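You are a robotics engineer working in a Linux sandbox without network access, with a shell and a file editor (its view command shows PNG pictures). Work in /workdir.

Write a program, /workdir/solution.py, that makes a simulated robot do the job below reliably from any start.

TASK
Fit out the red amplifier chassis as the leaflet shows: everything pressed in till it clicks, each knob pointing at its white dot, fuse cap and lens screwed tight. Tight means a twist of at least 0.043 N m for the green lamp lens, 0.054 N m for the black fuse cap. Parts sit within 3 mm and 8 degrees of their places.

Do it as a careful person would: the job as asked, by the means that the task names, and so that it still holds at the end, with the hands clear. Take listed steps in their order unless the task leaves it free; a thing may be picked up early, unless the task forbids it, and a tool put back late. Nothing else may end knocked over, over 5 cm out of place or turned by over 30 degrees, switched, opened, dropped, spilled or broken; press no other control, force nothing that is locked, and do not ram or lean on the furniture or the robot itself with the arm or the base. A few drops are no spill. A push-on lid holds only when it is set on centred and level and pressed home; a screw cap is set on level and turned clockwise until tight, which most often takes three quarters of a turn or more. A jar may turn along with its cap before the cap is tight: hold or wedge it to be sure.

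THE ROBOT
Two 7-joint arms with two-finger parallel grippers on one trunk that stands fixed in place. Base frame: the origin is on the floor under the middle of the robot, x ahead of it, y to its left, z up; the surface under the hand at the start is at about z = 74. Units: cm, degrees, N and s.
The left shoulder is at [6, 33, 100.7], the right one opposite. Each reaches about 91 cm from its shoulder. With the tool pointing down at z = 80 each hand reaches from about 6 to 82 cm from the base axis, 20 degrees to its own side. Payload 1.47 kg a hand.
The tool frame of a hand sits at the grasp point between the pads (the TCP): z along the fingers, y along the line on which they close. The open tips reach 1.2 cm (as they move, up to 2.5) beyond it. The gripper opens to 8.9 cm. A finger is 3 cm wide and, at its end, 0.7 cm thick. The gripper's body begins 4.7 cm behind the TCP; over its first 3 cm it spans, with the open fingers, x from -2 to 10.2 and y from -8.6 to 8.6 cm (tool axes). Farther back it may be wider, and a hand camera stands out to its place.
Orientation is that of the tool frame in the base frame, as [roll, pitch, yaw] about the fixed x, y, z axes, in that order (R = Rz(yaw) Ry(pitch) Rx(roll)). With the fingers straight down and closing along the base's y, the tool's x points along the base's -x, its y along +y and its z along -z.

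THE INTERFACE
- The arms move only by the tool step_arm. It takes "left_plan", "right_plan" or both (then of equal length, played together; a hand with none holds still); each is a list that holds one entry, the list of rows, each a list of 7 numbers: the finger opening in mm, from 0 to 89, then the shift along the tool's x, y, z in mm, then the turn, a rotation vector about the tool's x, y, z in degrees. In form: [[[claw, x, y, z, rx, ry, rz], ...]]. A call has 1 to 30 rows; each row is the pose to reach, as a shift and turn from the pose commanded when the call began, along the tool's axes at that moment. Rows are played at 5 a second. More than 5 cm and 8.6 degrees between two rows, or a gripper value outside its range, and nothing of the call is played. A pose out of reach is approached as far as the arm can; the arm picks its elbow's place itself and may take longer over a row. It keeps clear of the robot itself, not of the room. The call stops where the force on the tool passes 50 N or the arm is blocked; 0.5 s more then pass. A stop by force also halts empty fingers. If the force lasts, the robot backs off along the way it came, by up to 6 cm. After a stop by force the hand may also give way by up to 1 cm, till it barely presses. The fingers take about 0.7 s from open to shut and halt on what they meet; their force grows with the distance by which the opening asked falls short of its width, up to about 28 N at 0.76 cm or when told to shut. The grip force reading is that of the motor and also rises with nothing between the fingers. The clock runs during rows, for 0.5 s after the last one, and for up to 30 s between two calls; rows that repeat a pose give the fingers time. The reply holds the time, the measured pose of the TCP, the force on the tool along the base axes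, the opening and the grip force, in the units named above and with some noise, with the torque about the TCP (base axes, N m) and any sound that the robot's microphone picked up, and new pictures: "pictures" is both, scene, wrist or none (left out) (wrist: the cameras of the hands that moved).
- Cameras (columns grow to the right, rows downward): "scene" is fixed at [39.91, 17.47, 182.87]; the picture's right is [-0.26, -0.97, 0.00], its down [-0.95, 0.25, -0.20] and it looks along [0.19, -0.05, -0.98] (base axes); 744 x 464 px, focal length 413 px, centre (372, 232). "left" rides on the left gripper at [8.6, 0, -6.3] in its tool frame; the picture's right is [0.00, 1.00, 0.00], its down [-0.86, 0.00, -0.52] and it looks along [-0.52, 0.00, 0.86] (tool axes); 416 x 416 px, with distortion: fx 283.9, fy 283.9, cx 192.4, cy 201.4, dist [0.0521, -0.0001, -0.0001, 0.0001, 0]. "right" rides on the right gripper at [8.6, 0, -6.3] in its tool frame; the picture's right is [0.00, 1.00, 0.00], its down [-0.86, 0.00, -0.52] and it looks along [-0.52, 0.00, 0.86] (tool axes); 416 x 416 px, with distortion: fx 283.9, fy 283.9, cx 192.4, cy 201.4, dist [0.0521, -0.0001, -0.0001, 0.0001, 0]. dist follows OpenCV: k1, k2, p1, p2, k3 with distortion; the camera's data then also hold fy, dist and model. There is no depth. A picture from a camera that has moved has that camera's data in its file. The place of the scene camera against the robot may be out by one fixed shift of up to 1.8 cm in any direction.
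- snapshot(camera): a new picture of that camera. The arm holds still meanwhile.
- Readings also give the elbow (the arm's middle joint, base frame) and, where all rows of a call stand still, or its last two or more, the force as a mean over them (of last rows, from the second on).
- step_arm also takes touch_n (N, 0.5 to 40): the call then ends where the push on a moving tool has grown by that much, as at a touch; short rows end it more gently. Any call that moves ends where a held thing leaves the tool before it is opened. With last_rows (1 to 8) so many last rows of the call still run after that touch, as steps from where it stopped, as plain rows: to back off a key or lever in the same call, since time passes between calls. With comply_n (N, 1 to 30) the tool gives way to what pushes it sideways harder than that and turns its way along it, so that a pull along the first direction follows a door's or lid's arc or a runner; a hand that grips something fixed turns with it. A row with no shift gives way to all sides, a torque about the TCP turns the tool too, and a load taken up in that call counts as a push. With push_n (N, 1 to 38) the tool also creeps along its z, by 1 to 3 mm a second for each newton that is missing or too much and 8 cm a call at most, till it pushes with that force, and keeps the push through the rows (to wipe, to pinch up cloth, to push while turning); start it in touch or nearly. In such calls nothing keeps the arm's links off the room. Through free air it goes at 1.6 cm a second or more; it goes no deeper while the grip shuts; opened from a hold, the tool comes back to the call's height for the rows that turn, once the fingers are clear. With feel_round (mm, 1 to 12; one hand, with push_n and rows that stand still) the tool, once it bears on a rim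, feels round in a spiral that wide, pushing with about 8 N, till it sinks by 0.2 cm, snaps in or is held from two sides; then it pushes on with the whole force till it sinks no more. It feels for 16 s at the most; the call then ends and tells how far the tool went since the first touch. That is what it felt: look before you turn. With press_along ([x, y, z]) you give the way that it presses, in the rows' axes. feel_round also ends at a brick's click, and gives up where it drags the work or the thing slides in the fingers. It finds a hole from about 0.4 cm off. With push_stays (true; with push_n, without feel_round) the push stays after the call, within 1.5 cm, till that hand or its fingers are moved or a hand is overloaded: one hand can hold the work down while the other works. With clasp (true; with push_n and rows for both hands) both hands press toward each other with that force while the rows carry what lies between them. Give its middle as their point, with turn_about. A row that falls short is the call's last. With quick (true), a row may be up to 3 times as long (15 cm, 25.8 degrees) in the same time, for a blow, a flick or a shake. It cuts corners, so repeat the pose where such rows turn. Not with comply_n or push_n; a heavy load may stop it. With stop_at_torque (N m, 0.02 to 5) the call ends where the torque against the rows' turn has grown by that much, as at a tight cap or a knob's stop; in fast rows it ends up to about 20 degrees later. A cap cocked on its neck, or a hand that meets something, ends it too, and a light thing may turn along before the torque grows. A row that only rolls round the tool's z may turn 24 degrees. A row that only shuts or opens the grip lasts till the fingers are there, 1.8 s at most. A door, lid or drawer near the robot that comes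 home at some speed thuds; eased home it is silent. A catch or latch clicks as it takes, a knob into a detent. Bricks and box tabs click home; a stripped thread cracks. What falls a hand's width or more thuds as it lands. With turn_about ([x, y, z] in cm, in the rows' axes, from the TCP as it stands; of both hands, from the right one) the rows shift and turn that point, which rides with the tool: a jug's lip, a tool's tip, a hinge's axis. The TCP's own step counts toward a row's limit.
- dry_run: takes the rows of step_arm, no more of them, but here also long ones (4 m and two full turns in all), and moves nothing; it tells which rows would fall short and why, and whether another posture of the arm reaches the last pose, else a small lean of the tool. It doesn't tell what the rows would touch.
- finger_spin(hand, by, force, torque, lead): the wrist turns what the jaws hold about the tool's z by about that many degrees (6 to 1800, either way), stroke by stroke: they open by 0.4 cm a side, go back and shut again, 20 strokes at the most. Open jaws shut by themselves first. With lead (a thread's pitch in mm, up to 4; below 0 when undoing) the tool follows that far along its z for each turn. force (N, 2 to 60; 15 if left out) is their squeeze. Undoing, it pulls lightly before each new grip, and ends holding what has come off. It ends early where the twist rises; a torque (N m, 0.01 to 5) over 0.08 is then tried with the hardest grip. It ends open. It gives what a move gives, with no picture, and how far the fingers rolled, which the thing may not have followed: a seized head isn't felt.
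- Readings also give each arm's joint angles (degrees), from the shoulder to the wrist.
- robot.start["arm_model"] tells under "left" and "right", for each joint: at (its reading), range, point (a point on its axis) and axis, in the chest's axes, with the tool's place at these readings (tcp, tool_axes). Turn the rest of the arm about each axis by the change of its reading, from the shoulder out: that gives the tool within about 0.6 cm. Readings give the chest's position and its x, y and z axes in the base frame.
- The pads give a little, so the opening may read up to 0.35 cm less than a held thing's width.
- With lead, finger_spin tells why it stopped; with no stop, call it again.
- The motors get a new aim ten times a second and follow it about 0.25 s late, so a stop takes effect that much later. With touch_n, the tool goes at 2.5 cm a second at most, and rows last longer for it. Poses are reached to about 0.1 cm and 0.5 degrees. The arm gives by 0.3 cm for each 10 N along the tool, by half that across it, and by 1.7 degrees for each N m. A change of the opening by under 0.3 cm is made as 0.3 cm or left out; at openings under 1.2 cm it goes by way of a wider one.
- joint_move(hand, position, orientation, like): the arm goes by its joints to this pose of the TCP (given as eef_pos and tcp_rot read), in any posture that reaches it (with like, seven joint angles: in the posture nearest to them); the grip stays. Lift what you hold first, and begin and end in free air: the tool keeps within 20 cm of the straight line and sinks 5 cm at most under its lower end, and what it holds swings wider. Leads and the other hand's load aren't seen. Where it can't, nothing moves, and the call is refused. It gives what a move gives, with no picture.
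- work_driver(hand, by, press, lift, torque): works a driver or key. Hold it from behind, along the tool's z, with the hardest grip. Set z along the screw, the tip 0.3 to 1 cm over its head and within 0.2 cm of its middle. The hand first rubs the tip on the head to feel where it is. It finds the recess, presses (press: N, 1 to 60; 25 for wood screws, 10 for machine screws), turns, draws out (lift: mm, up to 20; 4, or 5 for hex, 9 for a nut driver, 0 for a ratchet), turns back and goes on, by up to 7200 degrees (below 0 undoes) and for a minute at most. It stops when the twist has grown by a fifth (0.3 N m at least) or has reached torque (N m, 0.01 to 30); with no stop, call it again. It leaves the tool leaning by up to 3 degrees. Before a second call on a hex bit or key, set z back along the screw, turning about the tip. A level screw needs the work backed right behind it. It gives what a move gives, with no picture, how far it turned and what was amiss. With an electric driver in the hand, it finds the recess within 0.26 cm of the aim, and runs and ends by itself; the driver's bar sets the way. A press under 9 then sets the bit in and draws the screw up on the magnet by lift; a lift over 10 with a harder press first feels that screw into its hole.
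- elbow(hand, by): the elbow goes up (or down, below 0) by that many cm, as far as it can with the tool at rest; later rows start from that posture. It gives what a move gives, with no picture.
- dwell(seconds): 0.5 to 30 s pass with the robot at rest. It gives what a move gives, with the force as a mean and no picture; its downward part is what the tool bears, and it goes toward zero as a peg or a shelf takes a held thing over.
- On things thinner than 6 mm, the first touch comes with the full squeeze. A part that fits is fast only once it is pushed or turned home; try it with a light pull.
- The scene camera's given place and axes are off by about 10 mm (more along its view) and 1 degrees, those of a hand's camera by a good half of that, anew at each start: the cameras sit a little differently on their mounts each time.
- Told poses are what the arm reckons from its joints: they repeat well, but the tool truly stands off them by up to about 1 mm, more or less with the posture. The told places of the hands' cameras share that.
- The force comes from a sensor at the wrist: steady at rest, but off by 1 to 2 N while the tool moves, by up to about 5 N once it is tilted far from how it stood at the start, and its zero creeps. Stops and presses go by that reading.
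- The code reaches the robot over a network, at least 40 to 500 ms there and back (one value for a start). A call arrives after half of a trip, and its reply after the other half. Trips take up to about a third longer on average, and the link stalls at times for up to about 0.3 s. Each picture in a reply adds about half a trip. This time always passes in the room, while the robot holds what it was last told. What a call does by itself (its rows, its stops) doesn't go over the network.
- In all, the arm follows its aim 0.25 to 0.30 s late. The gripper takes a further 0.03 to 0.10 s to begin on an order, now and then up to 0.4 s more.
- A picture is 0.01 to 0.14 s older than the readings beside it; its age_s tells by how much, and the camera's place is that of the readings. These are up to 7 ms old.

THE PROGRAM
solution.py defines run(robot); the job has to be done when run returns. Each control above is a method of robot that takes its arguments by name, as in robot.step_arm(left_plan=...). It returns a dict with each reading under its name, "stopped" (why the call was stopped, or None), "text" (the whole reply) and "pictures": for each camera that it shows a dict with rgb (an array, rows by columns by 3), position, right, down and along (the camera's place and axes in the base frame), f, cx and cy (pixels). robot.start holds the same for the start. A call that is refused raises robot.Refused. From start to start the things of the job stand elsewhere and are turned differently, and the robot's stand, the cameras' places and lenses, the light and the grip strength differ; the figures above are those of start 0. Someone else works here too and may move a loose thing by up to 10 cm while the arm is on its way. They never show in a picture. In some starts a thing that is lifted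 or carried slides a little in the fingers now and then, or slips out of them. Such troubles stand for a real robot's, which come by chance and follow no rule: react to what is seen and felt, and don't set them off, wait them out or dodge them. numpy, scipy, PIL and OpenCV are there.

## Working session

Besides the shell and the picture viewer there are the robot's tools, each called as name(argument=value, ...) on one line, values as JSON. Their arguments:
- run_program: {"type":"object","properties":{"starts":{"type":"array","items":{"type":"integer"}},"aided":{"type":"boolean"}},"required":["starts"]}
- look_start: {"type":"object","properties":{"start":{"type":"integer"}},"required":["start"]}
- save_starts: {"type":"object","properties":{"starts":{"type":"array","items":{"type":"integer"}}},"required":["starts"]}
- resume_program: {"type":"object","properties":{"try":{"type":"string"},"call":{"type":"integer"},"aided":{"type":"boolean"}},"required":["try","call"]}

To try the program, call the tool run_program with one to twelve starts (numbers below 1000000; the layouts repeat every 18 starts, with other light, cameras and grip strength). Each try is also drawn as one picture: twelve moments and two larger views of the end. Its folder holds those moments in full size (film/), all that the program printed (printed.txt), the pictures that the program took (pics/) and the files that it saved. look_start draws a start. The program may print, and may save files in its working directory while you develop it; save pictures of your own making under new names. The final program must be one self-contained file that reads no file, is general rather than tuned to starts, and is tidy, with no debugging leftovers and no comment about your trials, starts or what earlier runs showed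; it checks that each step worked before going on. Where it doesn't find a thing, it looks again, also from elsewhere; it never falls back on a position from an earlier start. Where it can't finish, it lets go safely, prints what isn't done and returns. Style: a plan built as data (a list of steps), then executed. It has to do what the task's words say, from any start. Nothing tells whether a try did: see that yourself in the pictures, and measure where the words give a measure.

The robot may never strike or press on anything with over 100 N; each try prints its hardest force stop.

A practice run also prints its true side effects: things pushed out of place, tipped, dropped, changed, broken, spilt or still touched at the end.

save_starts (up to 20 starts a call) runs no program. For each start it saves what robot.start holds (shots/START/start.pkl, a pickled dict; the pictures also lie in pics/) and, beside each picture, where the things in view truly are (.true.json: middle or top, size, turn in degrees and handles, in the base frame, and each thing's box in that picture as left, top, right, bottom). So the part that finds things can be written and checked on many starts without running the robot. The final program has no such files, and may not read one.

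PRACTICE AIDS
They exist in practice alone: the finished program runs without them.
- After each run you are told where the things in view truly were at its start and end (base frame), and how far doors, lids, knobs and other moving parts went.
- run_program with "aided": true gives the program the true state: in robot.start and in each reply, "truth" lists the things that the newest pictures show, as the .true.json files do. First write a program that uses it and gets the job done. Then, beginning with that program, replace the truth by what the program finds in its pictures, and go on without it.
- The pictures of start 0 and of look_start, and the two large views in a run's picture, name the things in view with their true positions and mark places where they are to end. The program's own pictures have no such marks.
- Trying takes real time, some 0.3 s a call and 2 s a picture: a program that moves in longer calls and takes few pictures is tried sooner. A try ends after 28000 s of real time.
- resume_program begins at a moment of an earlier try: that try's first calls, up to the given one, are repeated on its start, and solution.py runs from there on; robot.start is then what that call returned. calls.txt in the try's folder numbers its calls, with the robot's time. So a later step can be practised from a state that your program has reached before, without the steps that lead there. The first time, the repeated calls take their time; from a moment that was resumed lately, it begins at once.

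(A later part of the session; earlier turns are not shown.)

```bash
cd /workdir; mkdir -p src; cat > src/x_lib.py <<'E'
import numpy as np, cv2, pickle, time
from scipy.spatial.transform import Rotation as Rot
np.set_printoptions(precision=2,suppress=True,linewidth=170)
def unit(v):
    v=np.asarray(v,float); return v/np.linalg.norm(v)
def rz(a): return Rot.from_euler('z',a,degrees=True).as_matrix()
def ry(a): return Rot.from_euler('y',a,degrees=True).as_matrix()
def rx(a): return Rot.from_euler('x',a,degrees=True).as_matrix()
DOWN=np.diag([-1.,1,-1])
def tool(yaw,tilt=0,roll=0):
    "fingers lean by tilt toward heading yaw; roll about tool z"
    return rz(yaw)@ry(-tilt)@DOWN@rz(roll)
CAMP=np.array([8.6,0,-6.3]); CAMR=np.array([[0,1,0],[-0.8562,0,-0.5166],[-0.5166,0,0.8562]]).T
class Bot:
    def __init__(s,robot):
        s.r=robot; s.st=robot.start; s.cmd={}; s.gap={}
        for h in('left','right'):
            s.cmd[h]=s.pose(h); s.gap[h]=min(89,10*s.st[h+'_finger_gap'])
        s.log=[]
    def pose(s,h):
        return np.array(s.st[h+'_eef_pos']),Rot.from_euler('xyz',s.st[h+'_tcp_rot'],degrees=True).as_matrix()
    def note(s,h,tag=''):
        st=s.st
        extra=[l for l in st['text'].split('\n') if not l.startswith(('left_','right_','chest','clock'))]
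        print(tag,'t',st['clock'],h[0],st[h+'_eef_pos'],st[h+'_tcp_rot'],'F',st[h+'_wrist_force'],'T',st[h+'_ft_torque'],'gap',st[h+'_finger_gap'],st[h+'_grasp_force'],'J',st[h+'_joint angles'],st['stopped'] or '',extra or '')
    def move(s,h,p=None,R=None,gap=None,step=3.,turn=7.,hold=0,tag='',**kw):
        p0,R0=s.cmd[h]
        p=p0 if p is None else np.array(p,float); R=R0 if R is None else R
        gap=s.gap[h] if gap is None else gap; s.gap[h]=gap
        while True:
            p0,R0=s.cmd[h]
            d=R0.T@(p-p0); w=Rot.from_matrix(R0.T@R).as_rotvec(degrees=True)
            n=max(1,int(np.ceil(max(np.linalg.norm(d)/step,np.linalg.norm(w)/turn))))
            m=min(n,30-hold)
            rows=[[float(gap),*map(float,10*d*k/n),*map(float,w*k/n)] for k in range(1,m+1)]
            if m==n: rows+=[rows[-1]]*hold
            s.st=s.r.step_arm(**{h+'_plan':[rows]},**kw)
            s.cmd[h]=(p0+R0@d*m/n,R0@Rot.from_rotvec(w*m/n,degrees=True).as_matrix())
            pm,Rm=s.pose(h)
            if s.st['stopped'] or np.linalg.norm(pm-s.cmd[h][0])>1 or 'push_n' in kw:
                s.cmd[h]=(pm,Rm); s.note(h,tag+'!'); return False
            if m==n: break
        s.note(h,tag); return True
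    def jmove(s,h,p,R,like=None):
        kw={} if like is None else {'like':[float(a) for a in like]}
        s.st=s.r.joint_move(hand=h,position=[float(a) for a in p],orientation=[float(a) for a in Rot.from_matrix(R).as_euler('xyz',degrees=True)],**kw)
        s.cmd[h]=(np.array(p,float),R); s.note(h,'jm')
    def snap(s,cam,tag=''):
        r=s.r.snapshot(camera=cam); p=r['pictures'][cam]
        s.log.append(dict(cam=cam,tag=tag,pic=p,pose=s.pose(cam) if cam!='scene' else None,truth=r.get('truth')))
        return p
    def view(s,h,target,dist,yaw,pitch,roll=0,tag=''):
        "camera looks at target; tool given by yaw,pitch"
        R=tool(yaw,pitch,roll); along=R@CAMR[:,2]
        p=np.array(target)-dist*along-R@CAMP
        s.move(h,p,R); return s.snap(h,tag)
    def save(s):
        pickle.dump(s.log,open('log.pkl','wb'))
def ray(p,u,v):
    x=np.array([(u-p['cx'])/p['f'],(v-p['cy'])/p['f']])
    if 'dist' in p:
        x0=x.copy()
        for _ in range(6): x=x0/(1+p['dist'][0]*(x@x))
    return unit(x[0]*p['right']+x[1]*p['down']+p['along'])
def onz(p,u,v,z):
    d=ray(p,u,v); return p['position']+d*(z-p['position'][2])/d[2]
E
python3 - <<'E'
import sys; sys.path.insert(0,'/workdir/src')
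from x_lib import *
p=pickle.load(open('/workdir/shots/1/start.pkl','rb'))['pictures']['scene']
for n,(u,v) in dict(lb=(1003-744,167),rb=(1137-744,161),tFL=(1043-744,349),tFR=(1290-744,274),tBR=(1185-744,37),tBL=(960-744,58)).items(): print(n,onz(p,u,v,74))
for z in (90,95,100,105): print(z,onz(p,974-744,70,z),onz(p,1143-744,63,z))
E
```

```text
lb [99.62 54.67 74.  ]
rb [89.46 12.31 74.  ]
tFL [41.13 55.59 74.  ]
tFR [ 41.33 -21.62  74.  ]
tBR [129.65 -17.69  74.  ]
tBL [143.49  60.38  74.  ]
90 [123.96  53.03  90.  ] [112.29   4.45  90.  ]
95 [119.75  51.91  95.  ] [108.71   5.95  95.  ]
100 [115.54  50.78 100.  ] [105.12   7.44 100.  ]
105 [111.33  49.66 105.  ] [101.54   8.93 105.  ]
```

```bash
cd /workdir; cat > src/e1.py <<'E'
def run(robot):
    b=Bot(robot)
    print(robot.start.get('truth'))
    b.jmove('left',[62,33,104],tool(-13,60,180))
    A=np.array([99.6,54.7,74]);B=np.array([89.5,12.3,74]);U=np.array([15.9,-3.9,26.])
    b.view('left',(A+B)/2+U*.5,34,-13,85,180)
    for v in (0.72,0.45,0.2):
        for u in ((0.18,0.4,0.62,0.85) if v!=0.45 else (0.85,0.62,0.4,0.18)):
            b.view('left',A+(B-A)*u+U*v,17 if v<0.6 else 21,-13*u*1.5,85 if v>0.3 else 70,180)
    b.move('left',[66,33,104],tool(-13,60,180))
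    b.save()
E
cat src/x_lib.py src/e1.py > solution.py
```

```text
(no output)
```

run_program(starts=[1], aided=true)

```text
start 1: the program ran to its end; ended at 30 s after 28 calls; force stops 2, the hardest at 50 N; side effects: none; picture: runs/003_start1/film.png
truly, at the start (base frame, cm): red amplifier chassis middle [72.0, 21.9, 79.5], turned 88.0 degrees; white cartridge fuse middle [52.5, -3.0, 75.6], turned -90.0 degrees; small preamp valve middle [52.5, 48.6, 75.0], turned 93.0 degrees; silver shielding can middle [47.6, 48.6, 75.3], turned 37.0 degrees; small preamp valve middle [56.2, 35.9, 75.0], turned 77.0 degrees; silver shielding can middle [50.2, 42.5, 75.3], turned -179.0 degrees; small preamp valve middle [42.7, 44.5, 75.0], turned -145.0 degrees; silver shielding can middle [45.2, 33.3, 75.3], turned 10.0 degrees; black-based output valve middle [52.5, 22.0, 78.8], turned -90.0 degrees; black-based output valve middle [52.5, 15.4, 78.8], turned -90.0 degrees; tan-based rectifier valve middle [64.3, -11.5, 75.8], turned -111.0 degrees; blue filter capacitor middle [45.2, -14.5, 75.7], turned 75.0 degrees; cream pointer knob middle [45.6, 26.6, 75.0], turned -74.0 degrees; cream pointer knob middle [46.0, 21.1, 75.0], turned -23.0 degrees; cream pointer knob middle [43.2, 15.5, 75.0], turned -84.0 degrees; cream pointer knob middle [46.8, 10.6, 75.0], turned -64.0 degrees
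truly, at the end (base frame, cm): red amplifier chassis middle [72.0, 21.9, 79.5], turned 88.0 degrees; white cartridge fuse middle [52.5, -3.0, 75.6], turned -90.0 degrees; small preamp valve middle [56.2, 35.9, 75.0], turned 77.0 degrees; small preamp valve middle [42.7, 44.5, 75.0], turned -145.0 degrees; silver shielding can middle [45.2, 33.3, 75.3], turned 10.0 degrees; black-based output valve middle [52.5, 22.0, 78.8], turned -90.0 degrees; black-based output valve middle [52.5, 15.4, 78.8], turned -90.0 degrees; tan-based rectifier valve middle [64.3, -11.5, 75.8], turned -111.0 degrees; blue filter capacitor middle [45.2, -14.5, 75.7], turned 75.0 degrees; cream pointer knob middle [45.6, 26.6, 75.0], turned -74.0 degrees; cream pointer knob middle [46.0, 21.1, 75.0], turned -23.0 degrees; cream pointer knob middle [43.2, 15.5, 75.0], turned -84.0 degrees; cream pointer knob middle [46.8, 10.6, 75.0], turned -64.0 degrees; cream pointer knob middle [43.5, 3.9, 75.0], turned -38.0 degrees; green lamp lens middle [45.7, -1.1, 74.8], turned -25.0 degrees; black fuse cap middle [47.4, -6.3, 75.2], turned 108.0 degrees
ints allow a turn about the tool's z of: [340.0, -120.0]", 'the left forearm leant on something, up to 48 N', 'hardest press of base, trunk or arm so far: 40 N', 'stops so far: 11, the hardest at 50 N', 'stopped in row 3 (left hand): the arm was blocked (forearm on something outside); the commanded pose is now the measured one']
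! t 24.9 l [90.23, 30.71, 95.04] [140.7, -78.6, 36.9] F [-0.3, 0.7, -0.1] T [-0.01, 0.02, -0.06] gap 8.88 0.1 J [-24.6, 62.5, 42.9, 61.6, -173.6, 16.7, 143.8] stopped in row 3 (left hand): the arm was blocked (forearm on something outside); the commanded pose is now the measured one ["left joints allow a turn about the tool's z of: [330.0, -120.0]", 'the left forearm leant on something, up to 99 N', 'hardest press of base, trunk or arm so far: 93 N', 'stops so far: 12, the hardest at 50 N', 'stopped in row 3 (left hand): the arm was blocked (forearm on something outside); the commanded pose is now the measured one']
! t 26.3 l [90.05, 30.25, 92.74] [154.1, -77.9, 21.6] F [-0.2, 0.1, 0.3] T [0.02, 0.07, 0.01] gap 8.88 0.1 J [-25.1, 65.6, 44.8, 60.1, -174.7, 14.3, 139.8] stopped in row 3 (left hand): the arm was blocked; the commanded pose is now the measured one ["left joints allow a turn about the tool's z of: [320.0, -130.0]", 'the left forearm leant on something, up to 21 N', 'hardest press of base, trunk or arm so far: 93 N', 'stops so far: 13, the hardest at 50 N', 'stopped in row 3 (left hand): the arm was blocked; the commanded pose is now the measured one']
 t 28.7 l [86.7, 20.01, 82.14] [179.4, -69.6, -16.1] F [-0.5, 0.1, 0.1] T [0.02, 0.02, 0.04] gap 8.88 0.1 J [-22.0, 77.8, 51.4, 57.1, -170.7, 7.0, 117.1]  ["left joints allow a turn about the tool's z of: [300.0, -140.0]", 'the left forearm leant on something, up to 4 N', 'hardest press of base, trunk or arm so far: 93 N', 'stops so far: 13, the hardest at 50 N']
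! t 30.2 l [84.6, 21.12, 84.5] [178.5, -69.1, -14.6] F [-0.6, 0.0, 0.2] T [0.02, 0.04, 0.06] gap 8.88 0.1 J [-29.3, 72.6, 54.3, 69.5, -165.9, 11.1, 112.3] stopped in row 3 (left hand): the arm was blocked (forearm on something outside); the commanded pose is now the measured one ["left joints allow a turn about the tool's z of: [300.0, -140.0]", 'the left forearm leant on something, up to 36 N', 'hardest press of base, trunk or arm so far: 93 N', 'stops so far: 14, the hardest at 50 N', 'stopped in row 3 (left hand): the arm was blocked (forearm on something outside); the commanded pose is now the measured one']
```

```bash
cd /workdir; ls runs/003_start1 runs/003_start1/pics; cut -c1-420 runs/003_start1/printed.txt | head -12; cat runs/003_start1/calls.txt | head -8 | cut -c1-200
```

```text
runs/003_start1:
calls.txt
film
film.png
log.pkl
pics
printed.txt
solution.py

runs/003_start1/pics:
000_left.json
000_left.png
000_right.json
000_right.png
000_scene.json
000_scene.png
003_left.json
003_left.png
006_left.json
006_left.png
008_left.json
008_left.png
010_left.json
010_left.png
012_left.json
012_left.png
015_left.json
015_left.png
017_left.json
017_left.png
020_left.json
020_left.png
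022_left.json
022_left.png
024_left.json
024_left.png
027_left.json
027_left.png
029_left.json
029_left.png
031_left.json
031_left.png
[{'name': 'red amplifier chassis', 'centre': [72.0, 21.9, 79.5], 'size': [44.0, 20.0, 11.0], 'yaw': 88.0, 'tilt': 0, 'foot_top_z': [74.0, 85.0]}, {'name': 'white cartridge fuse', 'centre': [52.5, -3.0, 75.6], 'size': [0.6, 0.6, 3.2], 'yaw': -90.0, 'tilt': 0, 'foot_top_z': [74.0, 77.2]}, {'name': 'small preamp valve', 'centre': [52.5, 48.6, 75.0], 'size': [2.0, 2.0, 5.7], 'yaw': 93.0, 'tilt': 90, 'foot_top_z': [74.0, 
jm t 2.2 l [54.14, 45.67, 109.27] [144.7, -3.4, 108.0] F [-0.4, -0.8, 0.0] T [0.13, -0.01, 0.04] gap 8.88 0.1 J [2.9, -21.2, -14.5, 130.8, -19.4, 36.0, 107.0] stopped (left hand): the force on the tool passed its limit at 50 N (the readings are from after the stop); the commanded pose is now the measured one ['stops so far: 1, the hardest at 50 N', 'stopped (left hand): the force on the tool passed its limit at 50 N 
! t 4.3 l [56.26, 49.87, 94.44] [141.4, -20.5, 121.0] F [0.1, -0.4, -0.3] T [0.04, 0.03, 0.04] gap 8.88 0.0 J [-10.8, -0.7, -2.1, 132.5, -65.5, 30.0, 154.5] stopped in row 7 (left hand): the force on the tool passed its limit at 50 N (the readings are from after the stop); the commanded pose is now the measured one ["left joints allow a turn about the tool's z of: [320.0, -20.0]", 'stops so far: 2, the hardest at 50 
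! t 7.8 l [86.26, 45.8, 95.9] [120.1, -68.2, 77.4] F [0.2, 0.4, -0.1] T [0.01, 0.03, -0.03] gap 8.88 0.0 J [-22.0, 46.6, 18.4, 75.4, -157.4, 23.1, 166.2] stopped in row 13 (left hand): the arm was blocked; the commanded pose is now the measured one ["left joints allow a turn about the tool's z of: [360.0, -100.0]", 'the left forearm leant on something, up to 29 N', 'stops so far: 3, the hardest at 50 N', 'stopped in 
! t 9.9 l [86.72, 44.94, 96.28] [118.4, -69.2, 77.3] F [0.2, 0.8, -0.3] T [0.0, 0.0, -0.09] gap 8.88 0.1 J [-18.2, 46.4, 14.0, 74.1, -160.4, 22.2, 171.2] stopped in row 2 (left hand): the arm was blocked (forearm on something outside); the commanded pose is now the measured one ["left joints allow a turn about the tool's z of: [360.0, -100.0]", 'the left forearm leant on something, up to 35 N', 'hardest press of base
! t 11.5 l [88.49, 40.57, 96.29] [119.5, -74.1, 69.2] F [0.0, 0.4, -0.2] T [0.02, 0.02, -0.03] gap 8.88 0.0 J [-23.0, 51.5, 26.0, 70.3, -168.9, 22.5, 163.9] stopped in row 4 (left hand): the arm was blocked; the commanded pose is now the measured one ["left joints allow a turn about the tool's z of: [360.0, -110.0]", 'the left forearm leant on something, up to 22 N', 'hardest press of base, trunk or arm so far: 35 N'
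! t 12.8 l [88.57, 39.71, 96.18] [119.8, -74.6, 67.8] F [0.0, 0.5, -0.2] T [0.01, 0.02, -0.05] gap 8.88 0.1 J [-23.3, 52.0, 27.4, 70.4, -170.2, 22.6, 163.4] stopped in row 2 (left hand): the arm was blocked; the commanded pose is now the measured one ["left joints allow a turn about the tool's z of: [360.0, -110.0]", 'the left forearm leant on something, up to 13 N', 'hardest press of base, trunk or arm so far: 35 N'
! t 14.1 l [88.58, 39.44, 96.25] [119.7, -74.6, 67.9] F [-0.1, 0.2, 0.0] T [0.01, 0.04, 0.0] gap 8.88 0.1 J [-23.5, 52.0, 28.0, 70.5, -169.6, 22.8, 162.5] stopped in row 1 (left hand): the arm was blocked (forearm on something outside); the commanded pose is now the measured one ["left joints allow a turn about the tool's z of: [360.0, -110.0]", 'the left forearm leant on something, up to 32 N', 'hardest press of bas
! t 16.1 l [88.78, 38.65, 97.19] [117.0, -74.9, 69.8] F [0.2, 0.4, -0.2] T [0.0, 0.02, -0.03] gap 8.88 0.0 J [-21.4, 51.0, 25.9, 70.1, -170.1, 22.5, 164.8] stopped in row 1 (left hand): the arm was blocked (forearm on something outside); the commanded pose is now the measured one ["left joints allow a turn about the tool's z of: [360.0, -110.0]", 'the left forearm leant on something, up to 41 N', 'hardest press of ba
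! t 18.3 l [88.76, 38.07, 97.22] [118.1, -75.4, 68.4] F [0.1, 0.3, 0.0] T [0.01, 0.03, -0.03] gap 8.88 0.0 J [-22.8, 51.5, 28.5, 70.5, -169.7, 22.9, 161.8] stopped in row 1 (left hand): the arm was blocked (forearm on something outside); the commanded pose is now the measured one ["left joints allow a turn about the tool's z of: [360.0, -110.0]", 'the left forearm leant on something, up to 28 N', 'hardest press of ba
! t 20.4 l [89.27, 37.96, 96.32] [122.2, -76.4, 63.0] F [-0.3, 1.0, -0.6] T [0.0, -0.05, -0.09] gap 8.88 0.1 J [-20.4, 52.9, 25.5, 67.5, -172.6, 21.0, 164.7] stopped in row 2 (left hand): the arm was blocked; the commanded pose is now the measured one ["left joints allow a turn about the tool's z of: [360.0, -110.0]", 'the left forearm leant on something, up to 36 N', 'hardest press of base, trunk or arm so far: 40 N
! t 22.6 l [89.73, 36.75, 95.01] [131.1, -77.4, 52.5] F [0.0, 0.5, -0.2] T [0.01, 0.01, -0.05] gap 8.88 0.1 J [-22.1, 56.4, 30.1, 65.1, -173.4, 19.6, 158.7] stopped in row 3 (left hand): the arm was blocked (forearm on something outside); the commanded pose is now the measured one ["left joints allow a turn about the tool's z of: [340.0, -120.0]", 'the left forearm leant on something, up to 48 N', 'hardest press of b
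1 2.2 s joint_move
2 4.3 s step_arm
3 4.5 s snapshot
4 7.8 s step_arm
5 8.0 s snapshot
6 9.9 s step_arm
7 10.1 s snapshot
8 11.5 s step_arm
```

View /workdir/runs/003_start1/film.png

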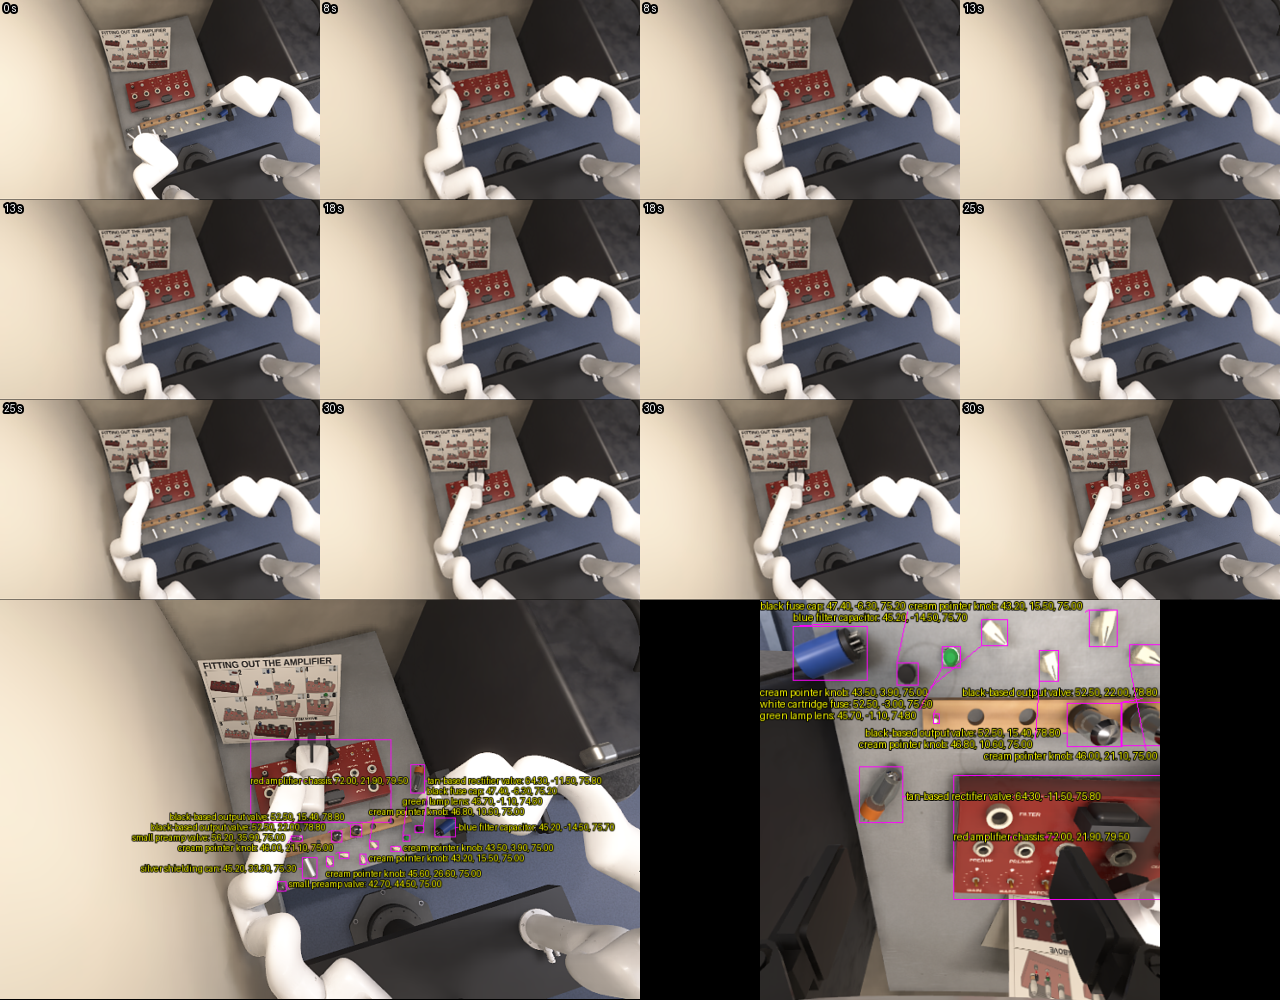

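```bash
cd /workdir; cat > m.py <<'E'
import sys,glob,numpy as np,cv2
from PIL import Image
def mont(ims,cols,out,scale=1):
    ims=[cv2.resize(i,None,fx=scale,fy=scale,interpolation=cv2.INTER_CUBIC) if scale!=1 else i for i in ims]
    H=max(i.shape[0] for i in ims);W=max(i.shape[1] for i in ims)
    rows=(len(ims)+cols-1)//cols
    M=np.zeros((rows*H,cols*W,3),np.uint8)
    for k,i in enumerate(ims): M[k//cols*H:k//cols*H+i.shape[0],k%cols*W:k%cols*W+i.shape[1]]=i
    Image.fromarray(M).save(out)
if __name__=='__main__':
    cols=int(sys.argv[1]);scale=float(sys.argv[2])
    ims=[]
    for f in sys.argv[3:]:
        im=np.array(Image.open(f).convert('RGB')); cv2.putText(im,f.split('/')[-1][:-4],(3,12),0,0.4,(255,255,0),1); ims.append(im)
    mont(ims,cols,'/workdir/pics/m.png',scale)
E
python3 m.py 3 1.2 runs/003_start1/pics/0{06,12,20,22,29,31}_left.png
```

```text
(no output)
```

View /workdir/pics/m.png

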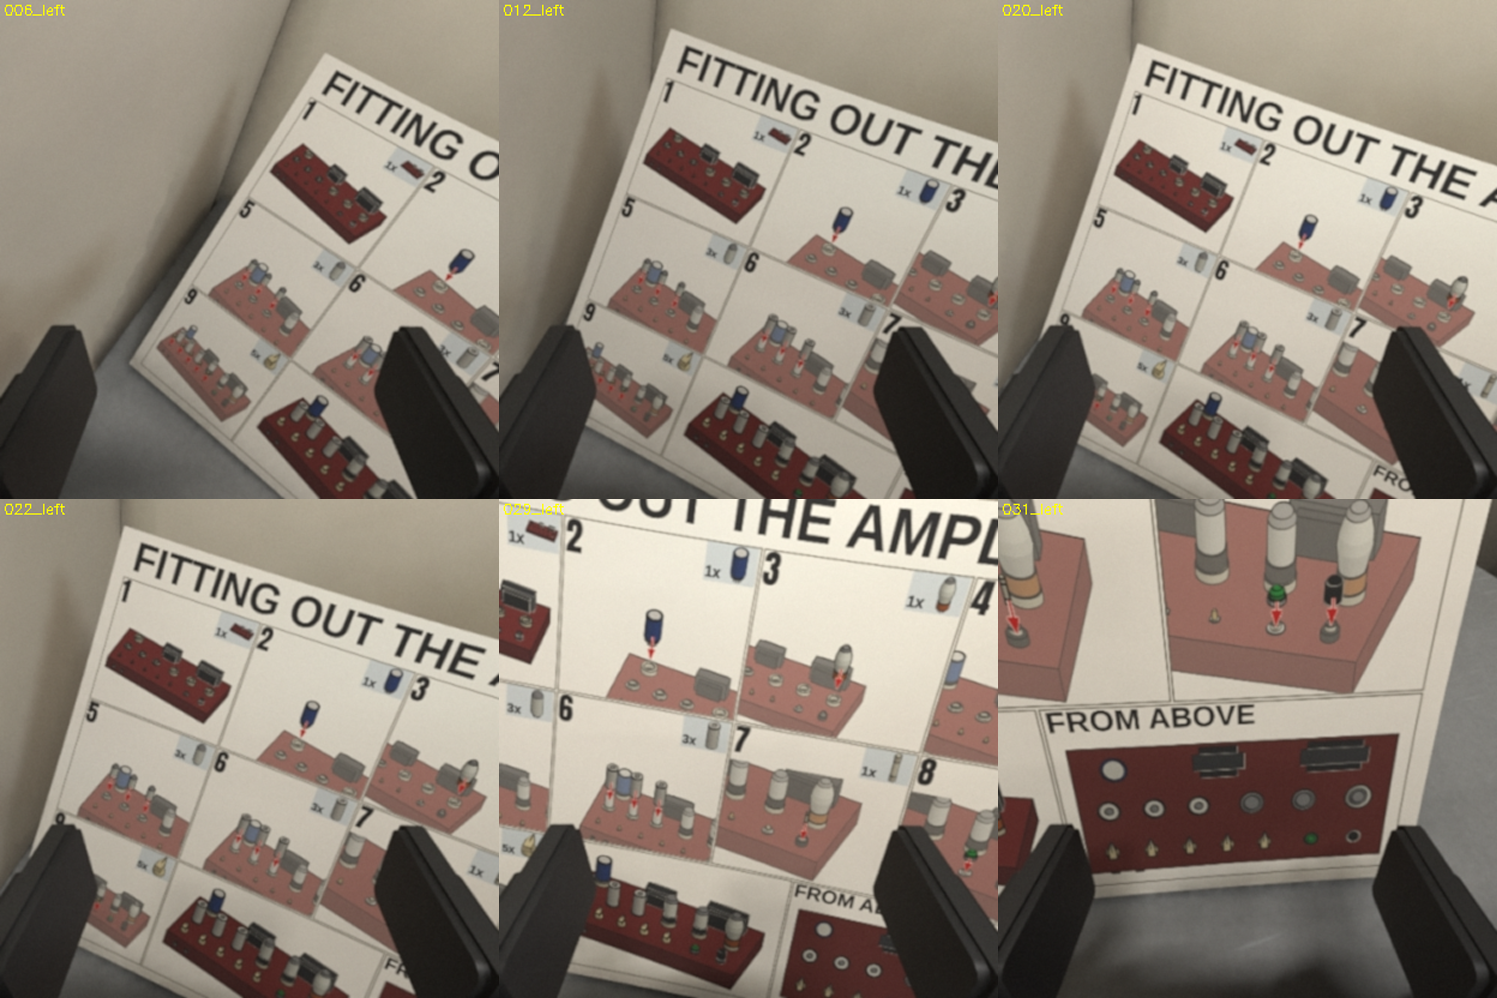

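```bash
cd /workdir; python3 - <<'E'
import sys; sys.path.insert(0,'/workdir/src')
from x_lib import *
import json
def fuse(i):
    return np.array([t for t in json.load(open(f'shots/{i}/pics/000_scene.true.json'))['things'] if 'fuse' in t['name']][0]['centre'])*[1,1,0]
def tri(obs):
    A=np.zeros((3,3));b=np.zeros(3)
    for i,u,v in obs:
        p=pickle.load(open(f'shots/{i}/start.pkl','rb'))['pictures']['scene']
        d=ray(p,u,v);o=p['position']-fuse(i);M=np.eye(3)-np.outer(d,d);A+=M;b+=M@o
    return np.linalg.solve(A,b)
print('metal corner',tri([(0,660,155),(1,1437-744,164),(2,712,842-464),(5,1455-744,1076-928),(6,682,78),(9,1463-744,752-464),(8,665,915-464)]))
P=lambda i:pickle.load(open(f'shots/{i}/start.pkl','rb'))['pictures']['scene']
for i,pts in {3:[(1001-744,767-464),(1287-744,807-464),(1320-744,476-464)],2:[(493,868-464),(650,550-464)],8:[(122,715-464),(463,919-464)],6:[(283,389),(534,243),(134,92)],0:[(188,56)],12:[(704,213)],16:[(205,1246-928)]}.items():
    for u,v in pts: print(i,onz(P(i),u,v,74)-fuse(i))
E
python3 m.py 3 1.2 shots/{2,6,9,14,17,12}/pics/000_right.png
```

```text
metal corner [ -2.33 -16.05 133.01]
3 [-13.16  58.07  74.  ]
3 [-12.67 -12.42  74.  ]
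3 [ 74.26 -12.59  74.  ]
2 [ -7.49 -14.19  74.  ]
2 [ 78.63 -13.78  74.  ]
8 [-12.43  57.74  74.  ]
8 [-12.98 -14.12  74.  ]
6 [-10.94  55.79  74.  ]
6 [-10.43 -14.44  74.  ]
6 [76.66 56.91 74.  ]
0 [74.08 58.71 74.  ]
12 [ 73.54 -15.91  74.  ]
16 [-11.5   57.72  74.  ]
```

View /workdir/pics/m.png

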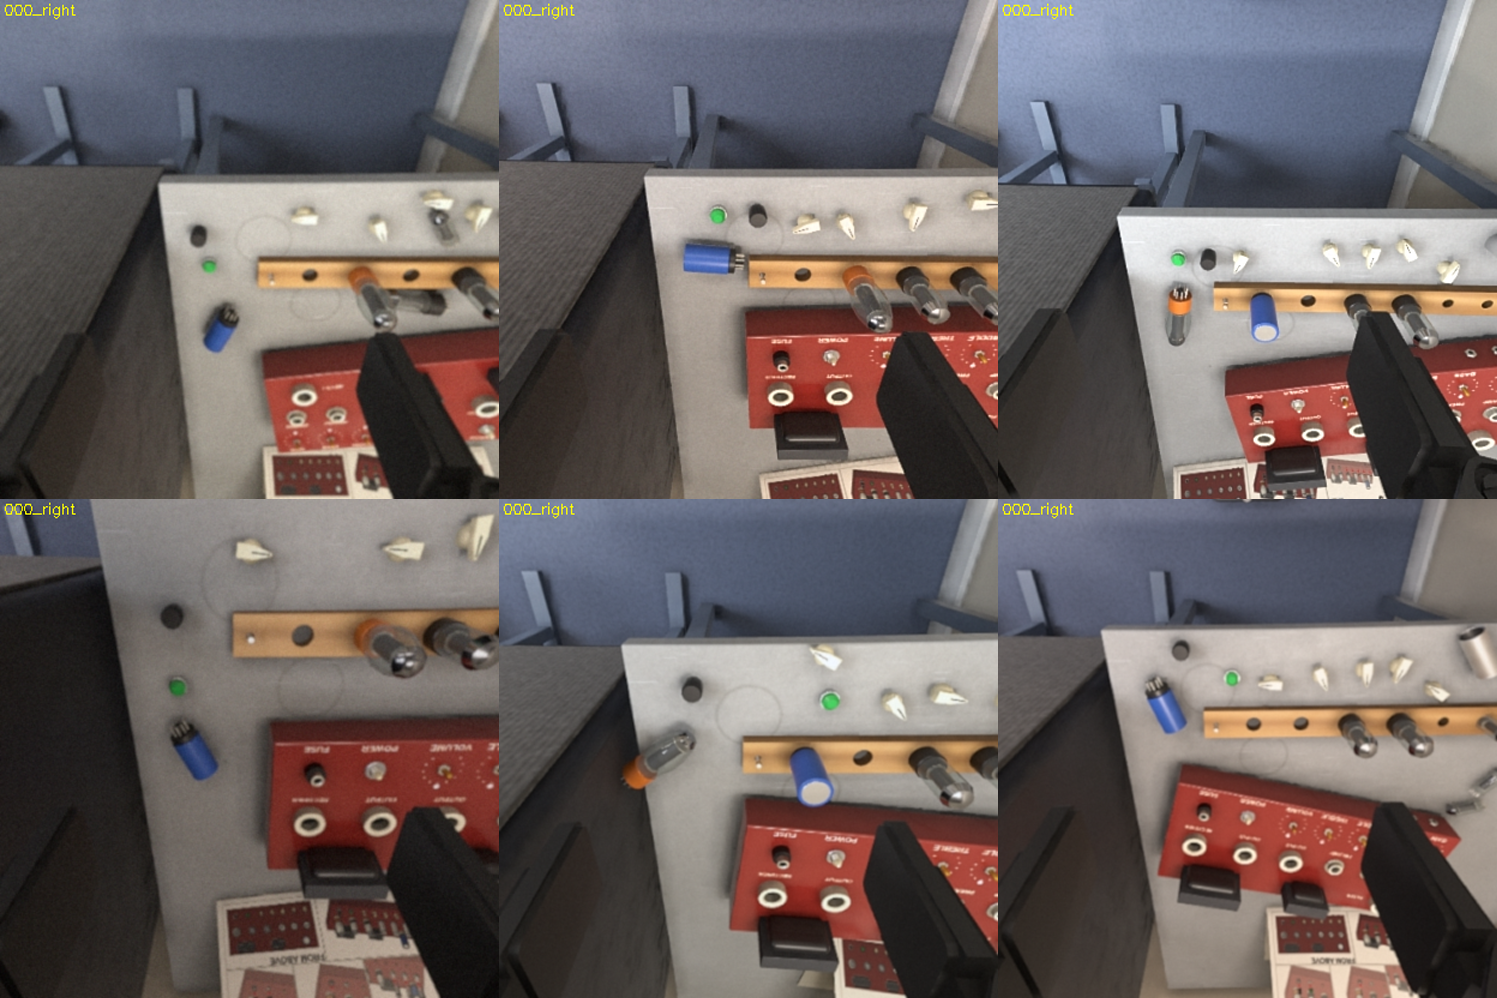

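```bash
cd /workdir; cat > src/x_kin.py <<'E'
class Arm:
    def __init__(s,start,h):
        m=start['arm_model'][h]
        P=np.array(m['point'],float);A=np.array(m['axis'],float);A/=np.linalg.norm(A,axis=1)[:,None]
        tcp=np.array(m['tcp'],float);R=np.array(m['tool_axes'],float).T
        for j in range(7):
            r=Rot.from_rotvec(-A[j]*np.radians(m['at'][j])).as_matrix()
            P[j+1:]=(P[j+1:]-P[j])@r.T+P[j];A[j+1:]=A[j+1:]@r.T
            tcp=r@(tcp-P[j])+P[j];R=r@R
        c=np.array(start['chest position'])
        s.P=P+c;s.A=np.round(A);s.tcp=tcp+c;s.R=np.round(R)
        s.lim=np.array(m['range'],float)
        s.K=[np.cross(np.eye(3),a) for a in s.A]
    def frames(s,q):
        q=np.radians(np.atleast_2d(q));n=len(q)
        R=np.tile(np.eye(3),(n,1,1));t=np.zeros((n,3));Rs=[];ts=[]
        for j in range(7):
            K=s.K[j];r=np.eye(3)+np.sin(q[:,j])[:,None,None]*K+(1-np.cos(q[:,j]))[:,None,None]*(K@K)
            t=t+np.einsum('nij,nj->ni',R,s.P[j]-r@s.P[j]);R=R@r;Rs.append(R);ts.append(t)
        return np.stack(Rs,1),np.stack(ts,1)
    def fk(s,q):
        R,t=s.frames(q)
        return R[:,6]@s.tcp+t[:,6],R[:,6]@s.R
    def jac(s,q):
        R,t=s.frames(q);p=R[:,6]@s.tcp+t[:,6]
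        ax=np.einsum('njab,jb->nja',R,s.A);pt=np.einsum('njab,jb->nja',R,s.P)+t
        J=np.concatenate([np.cross(ax,p[:,None]-pt),ax*20],2).transpose(0,2,1)
        return p,R[:,6]@s.R,J
    def ik(s,q,p,R,it=40):
        q=np.array(np.atleast_2d(q),float)
        for _ in range(it):
            p0,R0,J=s.jac(q)
            e=np.c_[p-p0,20*Rot.from_matrix(R@R0.transpose(0,2,1)).as_rotvec()]
            err=np.linalg.norm(e,axis=1)
            if err.max()<0.005: break
            e*=np.minimum(1,10/np.maximum(err,1e-9))[:,None]
            dq=np.einsum('nij,ni->nj',J,np.linalg.solve(J@J.transpose(0,2,1)+0.5*np.eye(6),e[...,None])[...,0])
            q=np.clip(q+np.degrees(dq),s.lim[:,0]+3,s.lim[:,1]-3)
        return q,err
def goq(b,h,q,tag=''):
    p,R=b.arm[h].fk(q); b.jmove(h,p[0],R[0],q); print('   want',np.array(q),tag)
def curq(b,h): return np.array(b.st[h+'_joint angles'])
def track(arm,q,p1,R1,n=20):
    p0,R0=arm.fk(q);p0=p0[0];R0=R0[0];w=Rot.from_matrix(R0.T@R1).as_rotvec()
    for k in range(1,n+1):
        q,e=arm.ik(q,p0+(p1-p0)*k/n,R0@Rot.from_rotvec(w*k/n).as_matrix())
    return q[0],e[0]
E
cat > src/e2.py <<'E'
def run(robot):
    b=Bot(robot); b.arm={h:Arm(robot.start,h) for h in('left','right')}
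    def mv(h,p,R):
        q,e=track(b.arm[h],curq(b,h),np.array(p,float),R)
        b.move(h,p,R); print('   pred',q,round(e,2),'diff',curq(b,h)-q, 'fk err',b.arm[h].fk(curq(b,h))[0][0]-b.pose(h)[0])
    mv('right',[35,-10,105],tool(0))
    mv('left',[42,25,105],tool(0))
    mv('left',[42,25,105],tool(0,0,90))
    mv('left',[42,25,105],tool(0,0,180))
    b.snap('scene')
    mv('right',[35,-10,105],tool(0,0,90))
    mv('right',[35,-10,105],tool(0,0,179))
    mv('right',[38,-5,108],tool(80,60,179))
    b.snap('right');b.snap('scene')
    mv('left',[42,25,100],tool(0,0,270))
    b.snap('right');b.snap('scene')
    mv('left',[42,25,100],tool(0,0,200))
    mv('left',[42,25,100],tool(0,0,90))
    b.snap('right');b.snap('scene')
    mv('left',[42,25,100],tool(0,0,180))
    b.move('left',gap=20,hold=3)
    b.snap('right');b.snap('left')
    mv('right',[30,-15,108],tool(30,0,179))
    mv('left',[65,25,100],tool(0,30,180))
    b.snap('scene')
    q=curq(b,'left');p,R=b.arm['left'].fk(q)
    for d in (25,-25):
        q2,e=b.arm['left'].ik(q+[d,0,-d,0,0,0,0],p[0],R[0]); goq(b,'left',q2[0]); b.snap('scene')
        mv('left',[72,20,98],tool(-10,45,180));mv('left',[65,25,100],tool(0,30,180))
    b.save()
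E
sed -i "s/extra=\[l for l in st\['text'\].split('\\\\n') if not l.startswith(('left_','right_','chest','clock'))\]/extra=[l for l in st['text'].split('\\\\n') if not l.startswith(('left_','right_','chest','clock','left joints allow','right joints allow','stop'))]/" src/x_lib.py; grep -n extra= src/x_lib.py
cat src/x_lib.py src/x_kin.py src/e2.py > solution.py
```

```text
24:        extra=[l for l in st['text'].split('\n') if not l.startswith(('left_','right_','chest','clock','left joints allow','right joints allow','stop'))]
```

run_program(starts=[8])

```text
start 8: the program ran to its end; ended at 58 s after 32 calls; force stops 0; side effects: none; picture: runs/004_start8/film.png
truly, at the start (base frame, cm): red amplifier chassis middle [78.6, 20.8, 79.5], turned -80.0 degrees; white cartridge fuse middle [57.5, 2.0, 75.6], turned -90.0 degrees; small preamp valve middle [48.9, 26.8, 75.0], turned -42.0 degrees; silver shielding can middle [58.0, 53.2, 75.3], turned 113.0 degrees; small preamp valve middle [52.7, 46.6, 75.0], turned 94.0 degrees; silver shielding can middle [71.9, 48.1, 75.3], turned 0.0 degrees; small preamp valve middle [51.8, 53.4, 75.0], turned -1.0 degrees; silver shielding can middle [49.3, 36.4, 77.1], turned -113.0 degrees; black-based output valve middle [57.5, 27.0, 78.8], turned -90.0 degrees; black-based output valve middle [57.5, 20.4, 78.8], turned -90.0 degrees; tan-based rectifier valve middle [57.5, 13.8, 79.7], turned -90.0 degrees; blue filter capacitor middle [59.2, -2.7, 75.7], turned -106.0 degrees; cream pointer knob middle [51.1, 41.5, 75.0], turned 91.0 degrees; cream pointer knob middle [53.0, 26.6, 75.0], turned -7.0 degrees; cream pointer knob middle [51.0, 20.9, 75.0], turned -85.0 degrees; cream pointer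 knob middle [51.0, 16.3, 75.0], turned -43.0 degrees
truly, at the end (base frame, cm): red amplifier chassis middle [78.6, 20.8, 79.5], turned -80.0 degrees; small preamp valve middle [48.9, 26.8, 75.0], turned -42.0 degrees; silver shielding can middle [58.0, 53.2, 75.3], turned 113.0 degrees; small preamp valve middle [52.7, 46.6, 75.0], turned 94.0 degrees; silver shielding can middle [71.9, 48.1, 75.3], turned 0.0 degrees; silver shielding can middle [49.3, 36.4, 77.1], turned -113.0 degrees; black-based output valve middle [57.5, 27.0, 78.8], turned -90.0 degrees; black-based output valve middle [57.5, 20.4, 78.8], turned -90.0 degrees; tan-based rectifier valve middle [57.5, 13.8, 79.7], turned -90.0 degrees; blue filter capacitor middle [59.2, -2.7, 75.7], turned -106.0 degrees; cream pointer knob middle [51.1, 41.5, 75.0], turned 91.0 degrees; cream pointer knob middle [53.0, 26.6, 75.0], turned -7.0 degrees; cream pointer knob middle [51.0, 20.9, 75.0], turned -85.0 degrees; cream pointer knob middle [51.0, 16.3, 75.0], turned -43.0 degrees; cream pointer knob middle [51.7, 11.0, 75.0], turned -108.0 degrees; green lamp lens middle [48.8, 5.4, 74.8], turned 50.0 degrees
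]  
   pred [-19.96 -23.77  28.16 131.8   11.69  69.81   2.06] 0.0 diff [ 0.06  0.17 -0.06 -0.1  -0.09 -0.01  0.04] fk err [ 0.01 -0.03  0.01]
 t 39.3 l [42.05, 25.01, 100.0] [180.0, 0.1, 0.1] F [0.0, 0.0, -0.3] T [0.0, -0.01, 0.01] gap 1.96 0.1 J [-19.9, -23.6, 28.1, 131.7, 11.6, 69.8, 2.2]  
 t 43.0 r [29.97, -14.98, 108.02] [-180.0, -0.1, 30.8] F [0.0, 0.2, -0.3] T [-0.03, 0.0, 0.01] gap 8.87 0.0 J [18.6, -36.0, 12.8, 129.4, 7.5, 85.9, -2.3]  
   pred [ 18.47 -35.86  12.84 129.27   7.5   85.93  -2.59] 0.0 diff [ 0.13 -0.14 -0.04  0.13 -0.   -0.03  0.29] fk err [-0.03 -0.02 -0.03]
 t 45.6 l [65.08, 24.93, 99.99] [-179.9, -30.0, 0.0] F [0.4, 0.5, 0.1] T [-0.06, 0.08, -0.04] gap 1.96 0.1 J [-22.7, 5.8, 31.9, 117.1, -15.3, 29.0, 19.8]  
   pred [-24.68   5.77  33.83 117.3  -15.2   28.9   19.6 ] 0.0 diff [ 1.98  0.03 -1.93 -0.2  -0.1   0.1   0.2 ] fk err [-0.01  0.03  0.03]
jm t 47.4 l [65.08, 24.96, 100.02] [-179.8, -30.0, 0.0] F [-0.3, 0.8, -0.2] T [-0.09, -0.04, -0.05] gap 1.96 0.0 J [1.0, 4.9, 7.6, 117.3, -10.6, 28.4, 16.6]  
   want [  1.33   4.94   7.34 117.3  -10.59  28.48  16.52] 
 t 49.4 l [71.95, 19.95, 98.01] [179.7, -45.0, -10.0] F [0.5, 1.3, 0.3] T [-0.11, 0.1, -0.13] gap 1.96 0.0 J [2.4, 17.5, 7.6, 114.0, -16.6, 3.8, 14.7]  
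   pred [  3.18  17.55   6.7  113.91 -17.1    3.82  15.33] 0.0 diff [-0.78 -0.05  0.9   0.09  0.5  -0.02 -0.63] fk err [ 0.01 -0.    0.02]
 t 51.6 l [65.0, 24.9, 99.91] [-180.0, -29.8, -0.3] F [0.3, 0.6, 0.2] T [-0.07, 0.07, -0.04] gap 1.96 0.0 J [0.6, 5.0, 8.1, 117.3, -10.0, 28.5, 15.7]  
   pred [  0.15   4.81   8.47 117.51 -10.34  28.37  16.22] 0.0 diff [ 0.45  0.19 -0.37 -0.21  0.34  0.13 -0.52] fk err [ 0.04 -0.02  0.04]
jm t 54.2 l [65.11, 24.97, 100.04] [-179.9, -29.9, 0.1] F [0.1, 0.5, 0.2] T [-0.06, 0.06, -0.03] gap 1.96 0.0 J [-41.6, 8.1, 51.6, 116.5, -21.3, 30.3, 24.0]  
   want [-44.96   8.62  55.13 116.66 -22.72  30.23  24.9 ] 
 t 56.1 l [72.01, 20.01, 98.0] [180.0, -44.9, -10.0] F [0.3, 0.7, -0.1] T [-0.08, 0.03, -0.08] gap 1.96 0.0 J [-24.7, 22.0, 35.1, 110.1, -51.2, 9.8, 40.8]  
   pred [-24.92  22.08  35.34 110.07 -51.81   9.84  41.33] 0.0 diff [ 0.22 -0.08 -0.24  0.03  0.61 -0.04 -0.53] fk err [-0.    0.    0.01]
 t 57.7 l [64.94, 24.95, 100.01] [-179.9, -29.9, -0.1] F [0.4, 0.6, -0.2] T [-0.08, 0.06, -0.04] gap 1.96 0.0 J [-41.7, 7.7, 51.5, 117.0, -20.5, 29.8, 23.3]  
   pred [-42.13   7.8   51.96 116.99 -20.68  29.75  23.38] 0.0 diff [ 0.43 -0.1  -0.46  0.01  0.18  0.05 -0.08] fk err [ 0.04  0.08 -0.02]
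```

```bash
cd /workdir; cut -c1-200 runs/004_start8/printed.txt | grep pred | head -14; python3 m.py 3 1.2 runs/004_start8/pics/0{09,12,1[3-9],2?}_right.png runs/004_start8/pics/0[12]?_left.png 2>&1 | tail -1; ls runs/004_start8/pics/*.png | xargs -n1 basename | tr '\n' ' '
```

```text
   pred [  39.61  -21.17   -1.    124.31   -0.37   76.86 -141.24] 0.0 diff [-0.51 -0.23  0.5   0.29  0.27 -0.16 -0.06] fk err [-0.01  0.03 -0.04]
   pred [-61.05 -43.81  52.18 122.22  33.16  88.53 160.9 ] 0.0 diff [ 0.75  0.41 -0.28  0.18 -0.36 -0.33  0.4 ] fk err [-0.02 -0.06 -0.01]
   pred [-39.42 -30.33  40.81 123.72  19.54  80.72  84.  ] 0.0 diff [-0.28 -0.27  0.09  0.08  0.36  0.08 -0.4 ] fk err [-0.03 -0.03  0.03]
   pred [-20.96 -24.67  27.33 124.27  11.28  78.16   1.85] 0.0 diff [ 0.06 -0.03 -0.03  0.03  0.02 -0.06 -0.05] fk err [-0.03 -0.04  0.02]
   pred [ 24.99 -21.63  11.17 124.26   4.21  77.03 -55.56] 0.0 diff [ 0.01 -0.07 -0.07  0.04  0.09  0.07  0.26] fk err [-0.05 -0.01  0.02]
   pred [ 10.09 -23.39  23.3  124.13   9.25  77.69  28.66] 0.0 diff [ 0.21 -0.01 -0.3  -0.03  0.05  0.01  0.14] fk err [ 0.03 -0.01  0.02]
   pred [ 59.59 -39.79 -28.52 149.93  49.81  32.5  -86.26] 0.0 diff [ 0.51 -0.31 -0.38  0.17 -0.41 -0.6   0.36] fk err [ 0.04 -0.05  0.05]
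   pred [ -4.95 -21.51  15.31 132.01   5.95  68.91 -82.81] 0.0 diff [ 1.75  0.41 -1.51 -0.21 -0.75  0.19  0.71] fk err [-0.03 -0.03 -0.04]
   pred [-14.55 -22.76  23.57 131.9    9.52  69.39 -16.01] 0.0 diff [-1.05 -0.24  0.93 -0.1   0.38  0.21 -0.39] fk err [0.01 0.01 0.03]
   pred [-36.61 -28.78  41.51 131.31  19.59  72.08  84.94] 0.0 diff [-1.09 -0.52  0.79  0.09  0.81  0.22 -0.84] fk err [-0.04 -0.01 -0.07]
   pred [-19.96 -23.77  28.16 131.8   11.69  69.81   2.06] 0.0 diff [ 0.06  0.17 -0.06 -0.1  -0.09 -0.01  0.04] fk err [ 0.01 -0.03  0.01]
   pred [ 18.47 -35.86  12.84 129.27   7.5   85.93  -2.59] 0.0 diff [ 0.13 -0.14 -0.04  0.13 -0.   -0.03  0.29] fk err [-0.03 -0.02 -0.03]
   pred [-24.68   5.77  33.83 117.3  -15.2   28.9   19.6 ] 0.0 diff [ 1.98  0.03 -1.93 -0.2  -0.1   0.1   0.2 ] fk err [-0.01  0.03  0.03]
   pred [  3.18  17.55   6.7  113.91 -17.1    3.82  15.33] 0.0 diff [-0.78 -0.05  0.9   0.09  0.5  -0.02 -0.63] fk err [ 0.01 -0.    0.02]
FileNotFoundError: [Errno 2] No such file or directory: 'runs/004_start8/pics/009_right.png'
000_left.png 000_right.png 000_scene.png 006_scene.png 011_right.png 012_scene.png 014_right.png 015_scene.png 019_right.png 020_scene.png 024_right.png 025_left.png 029_scene.png 031_scene.png 036_scene.png 
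```

```bash
cd /workdir; python3 - <<'E'
from m import *
d='runs/004_start8/pics/'
a=[np.array(Image.open(d+f+'.png').convert('RGB')) for f in ('011_right','014_right','019_right','024_right','025_left')]
s=[np.array(Image.open(d+f+'.png').convert('RGB'))[48:,:520] for f in ('012_scene','029_scene','031_scene','036_scene')]
mont(a+s,3,'pics/m.png')
E
```

```text
(no output)
```

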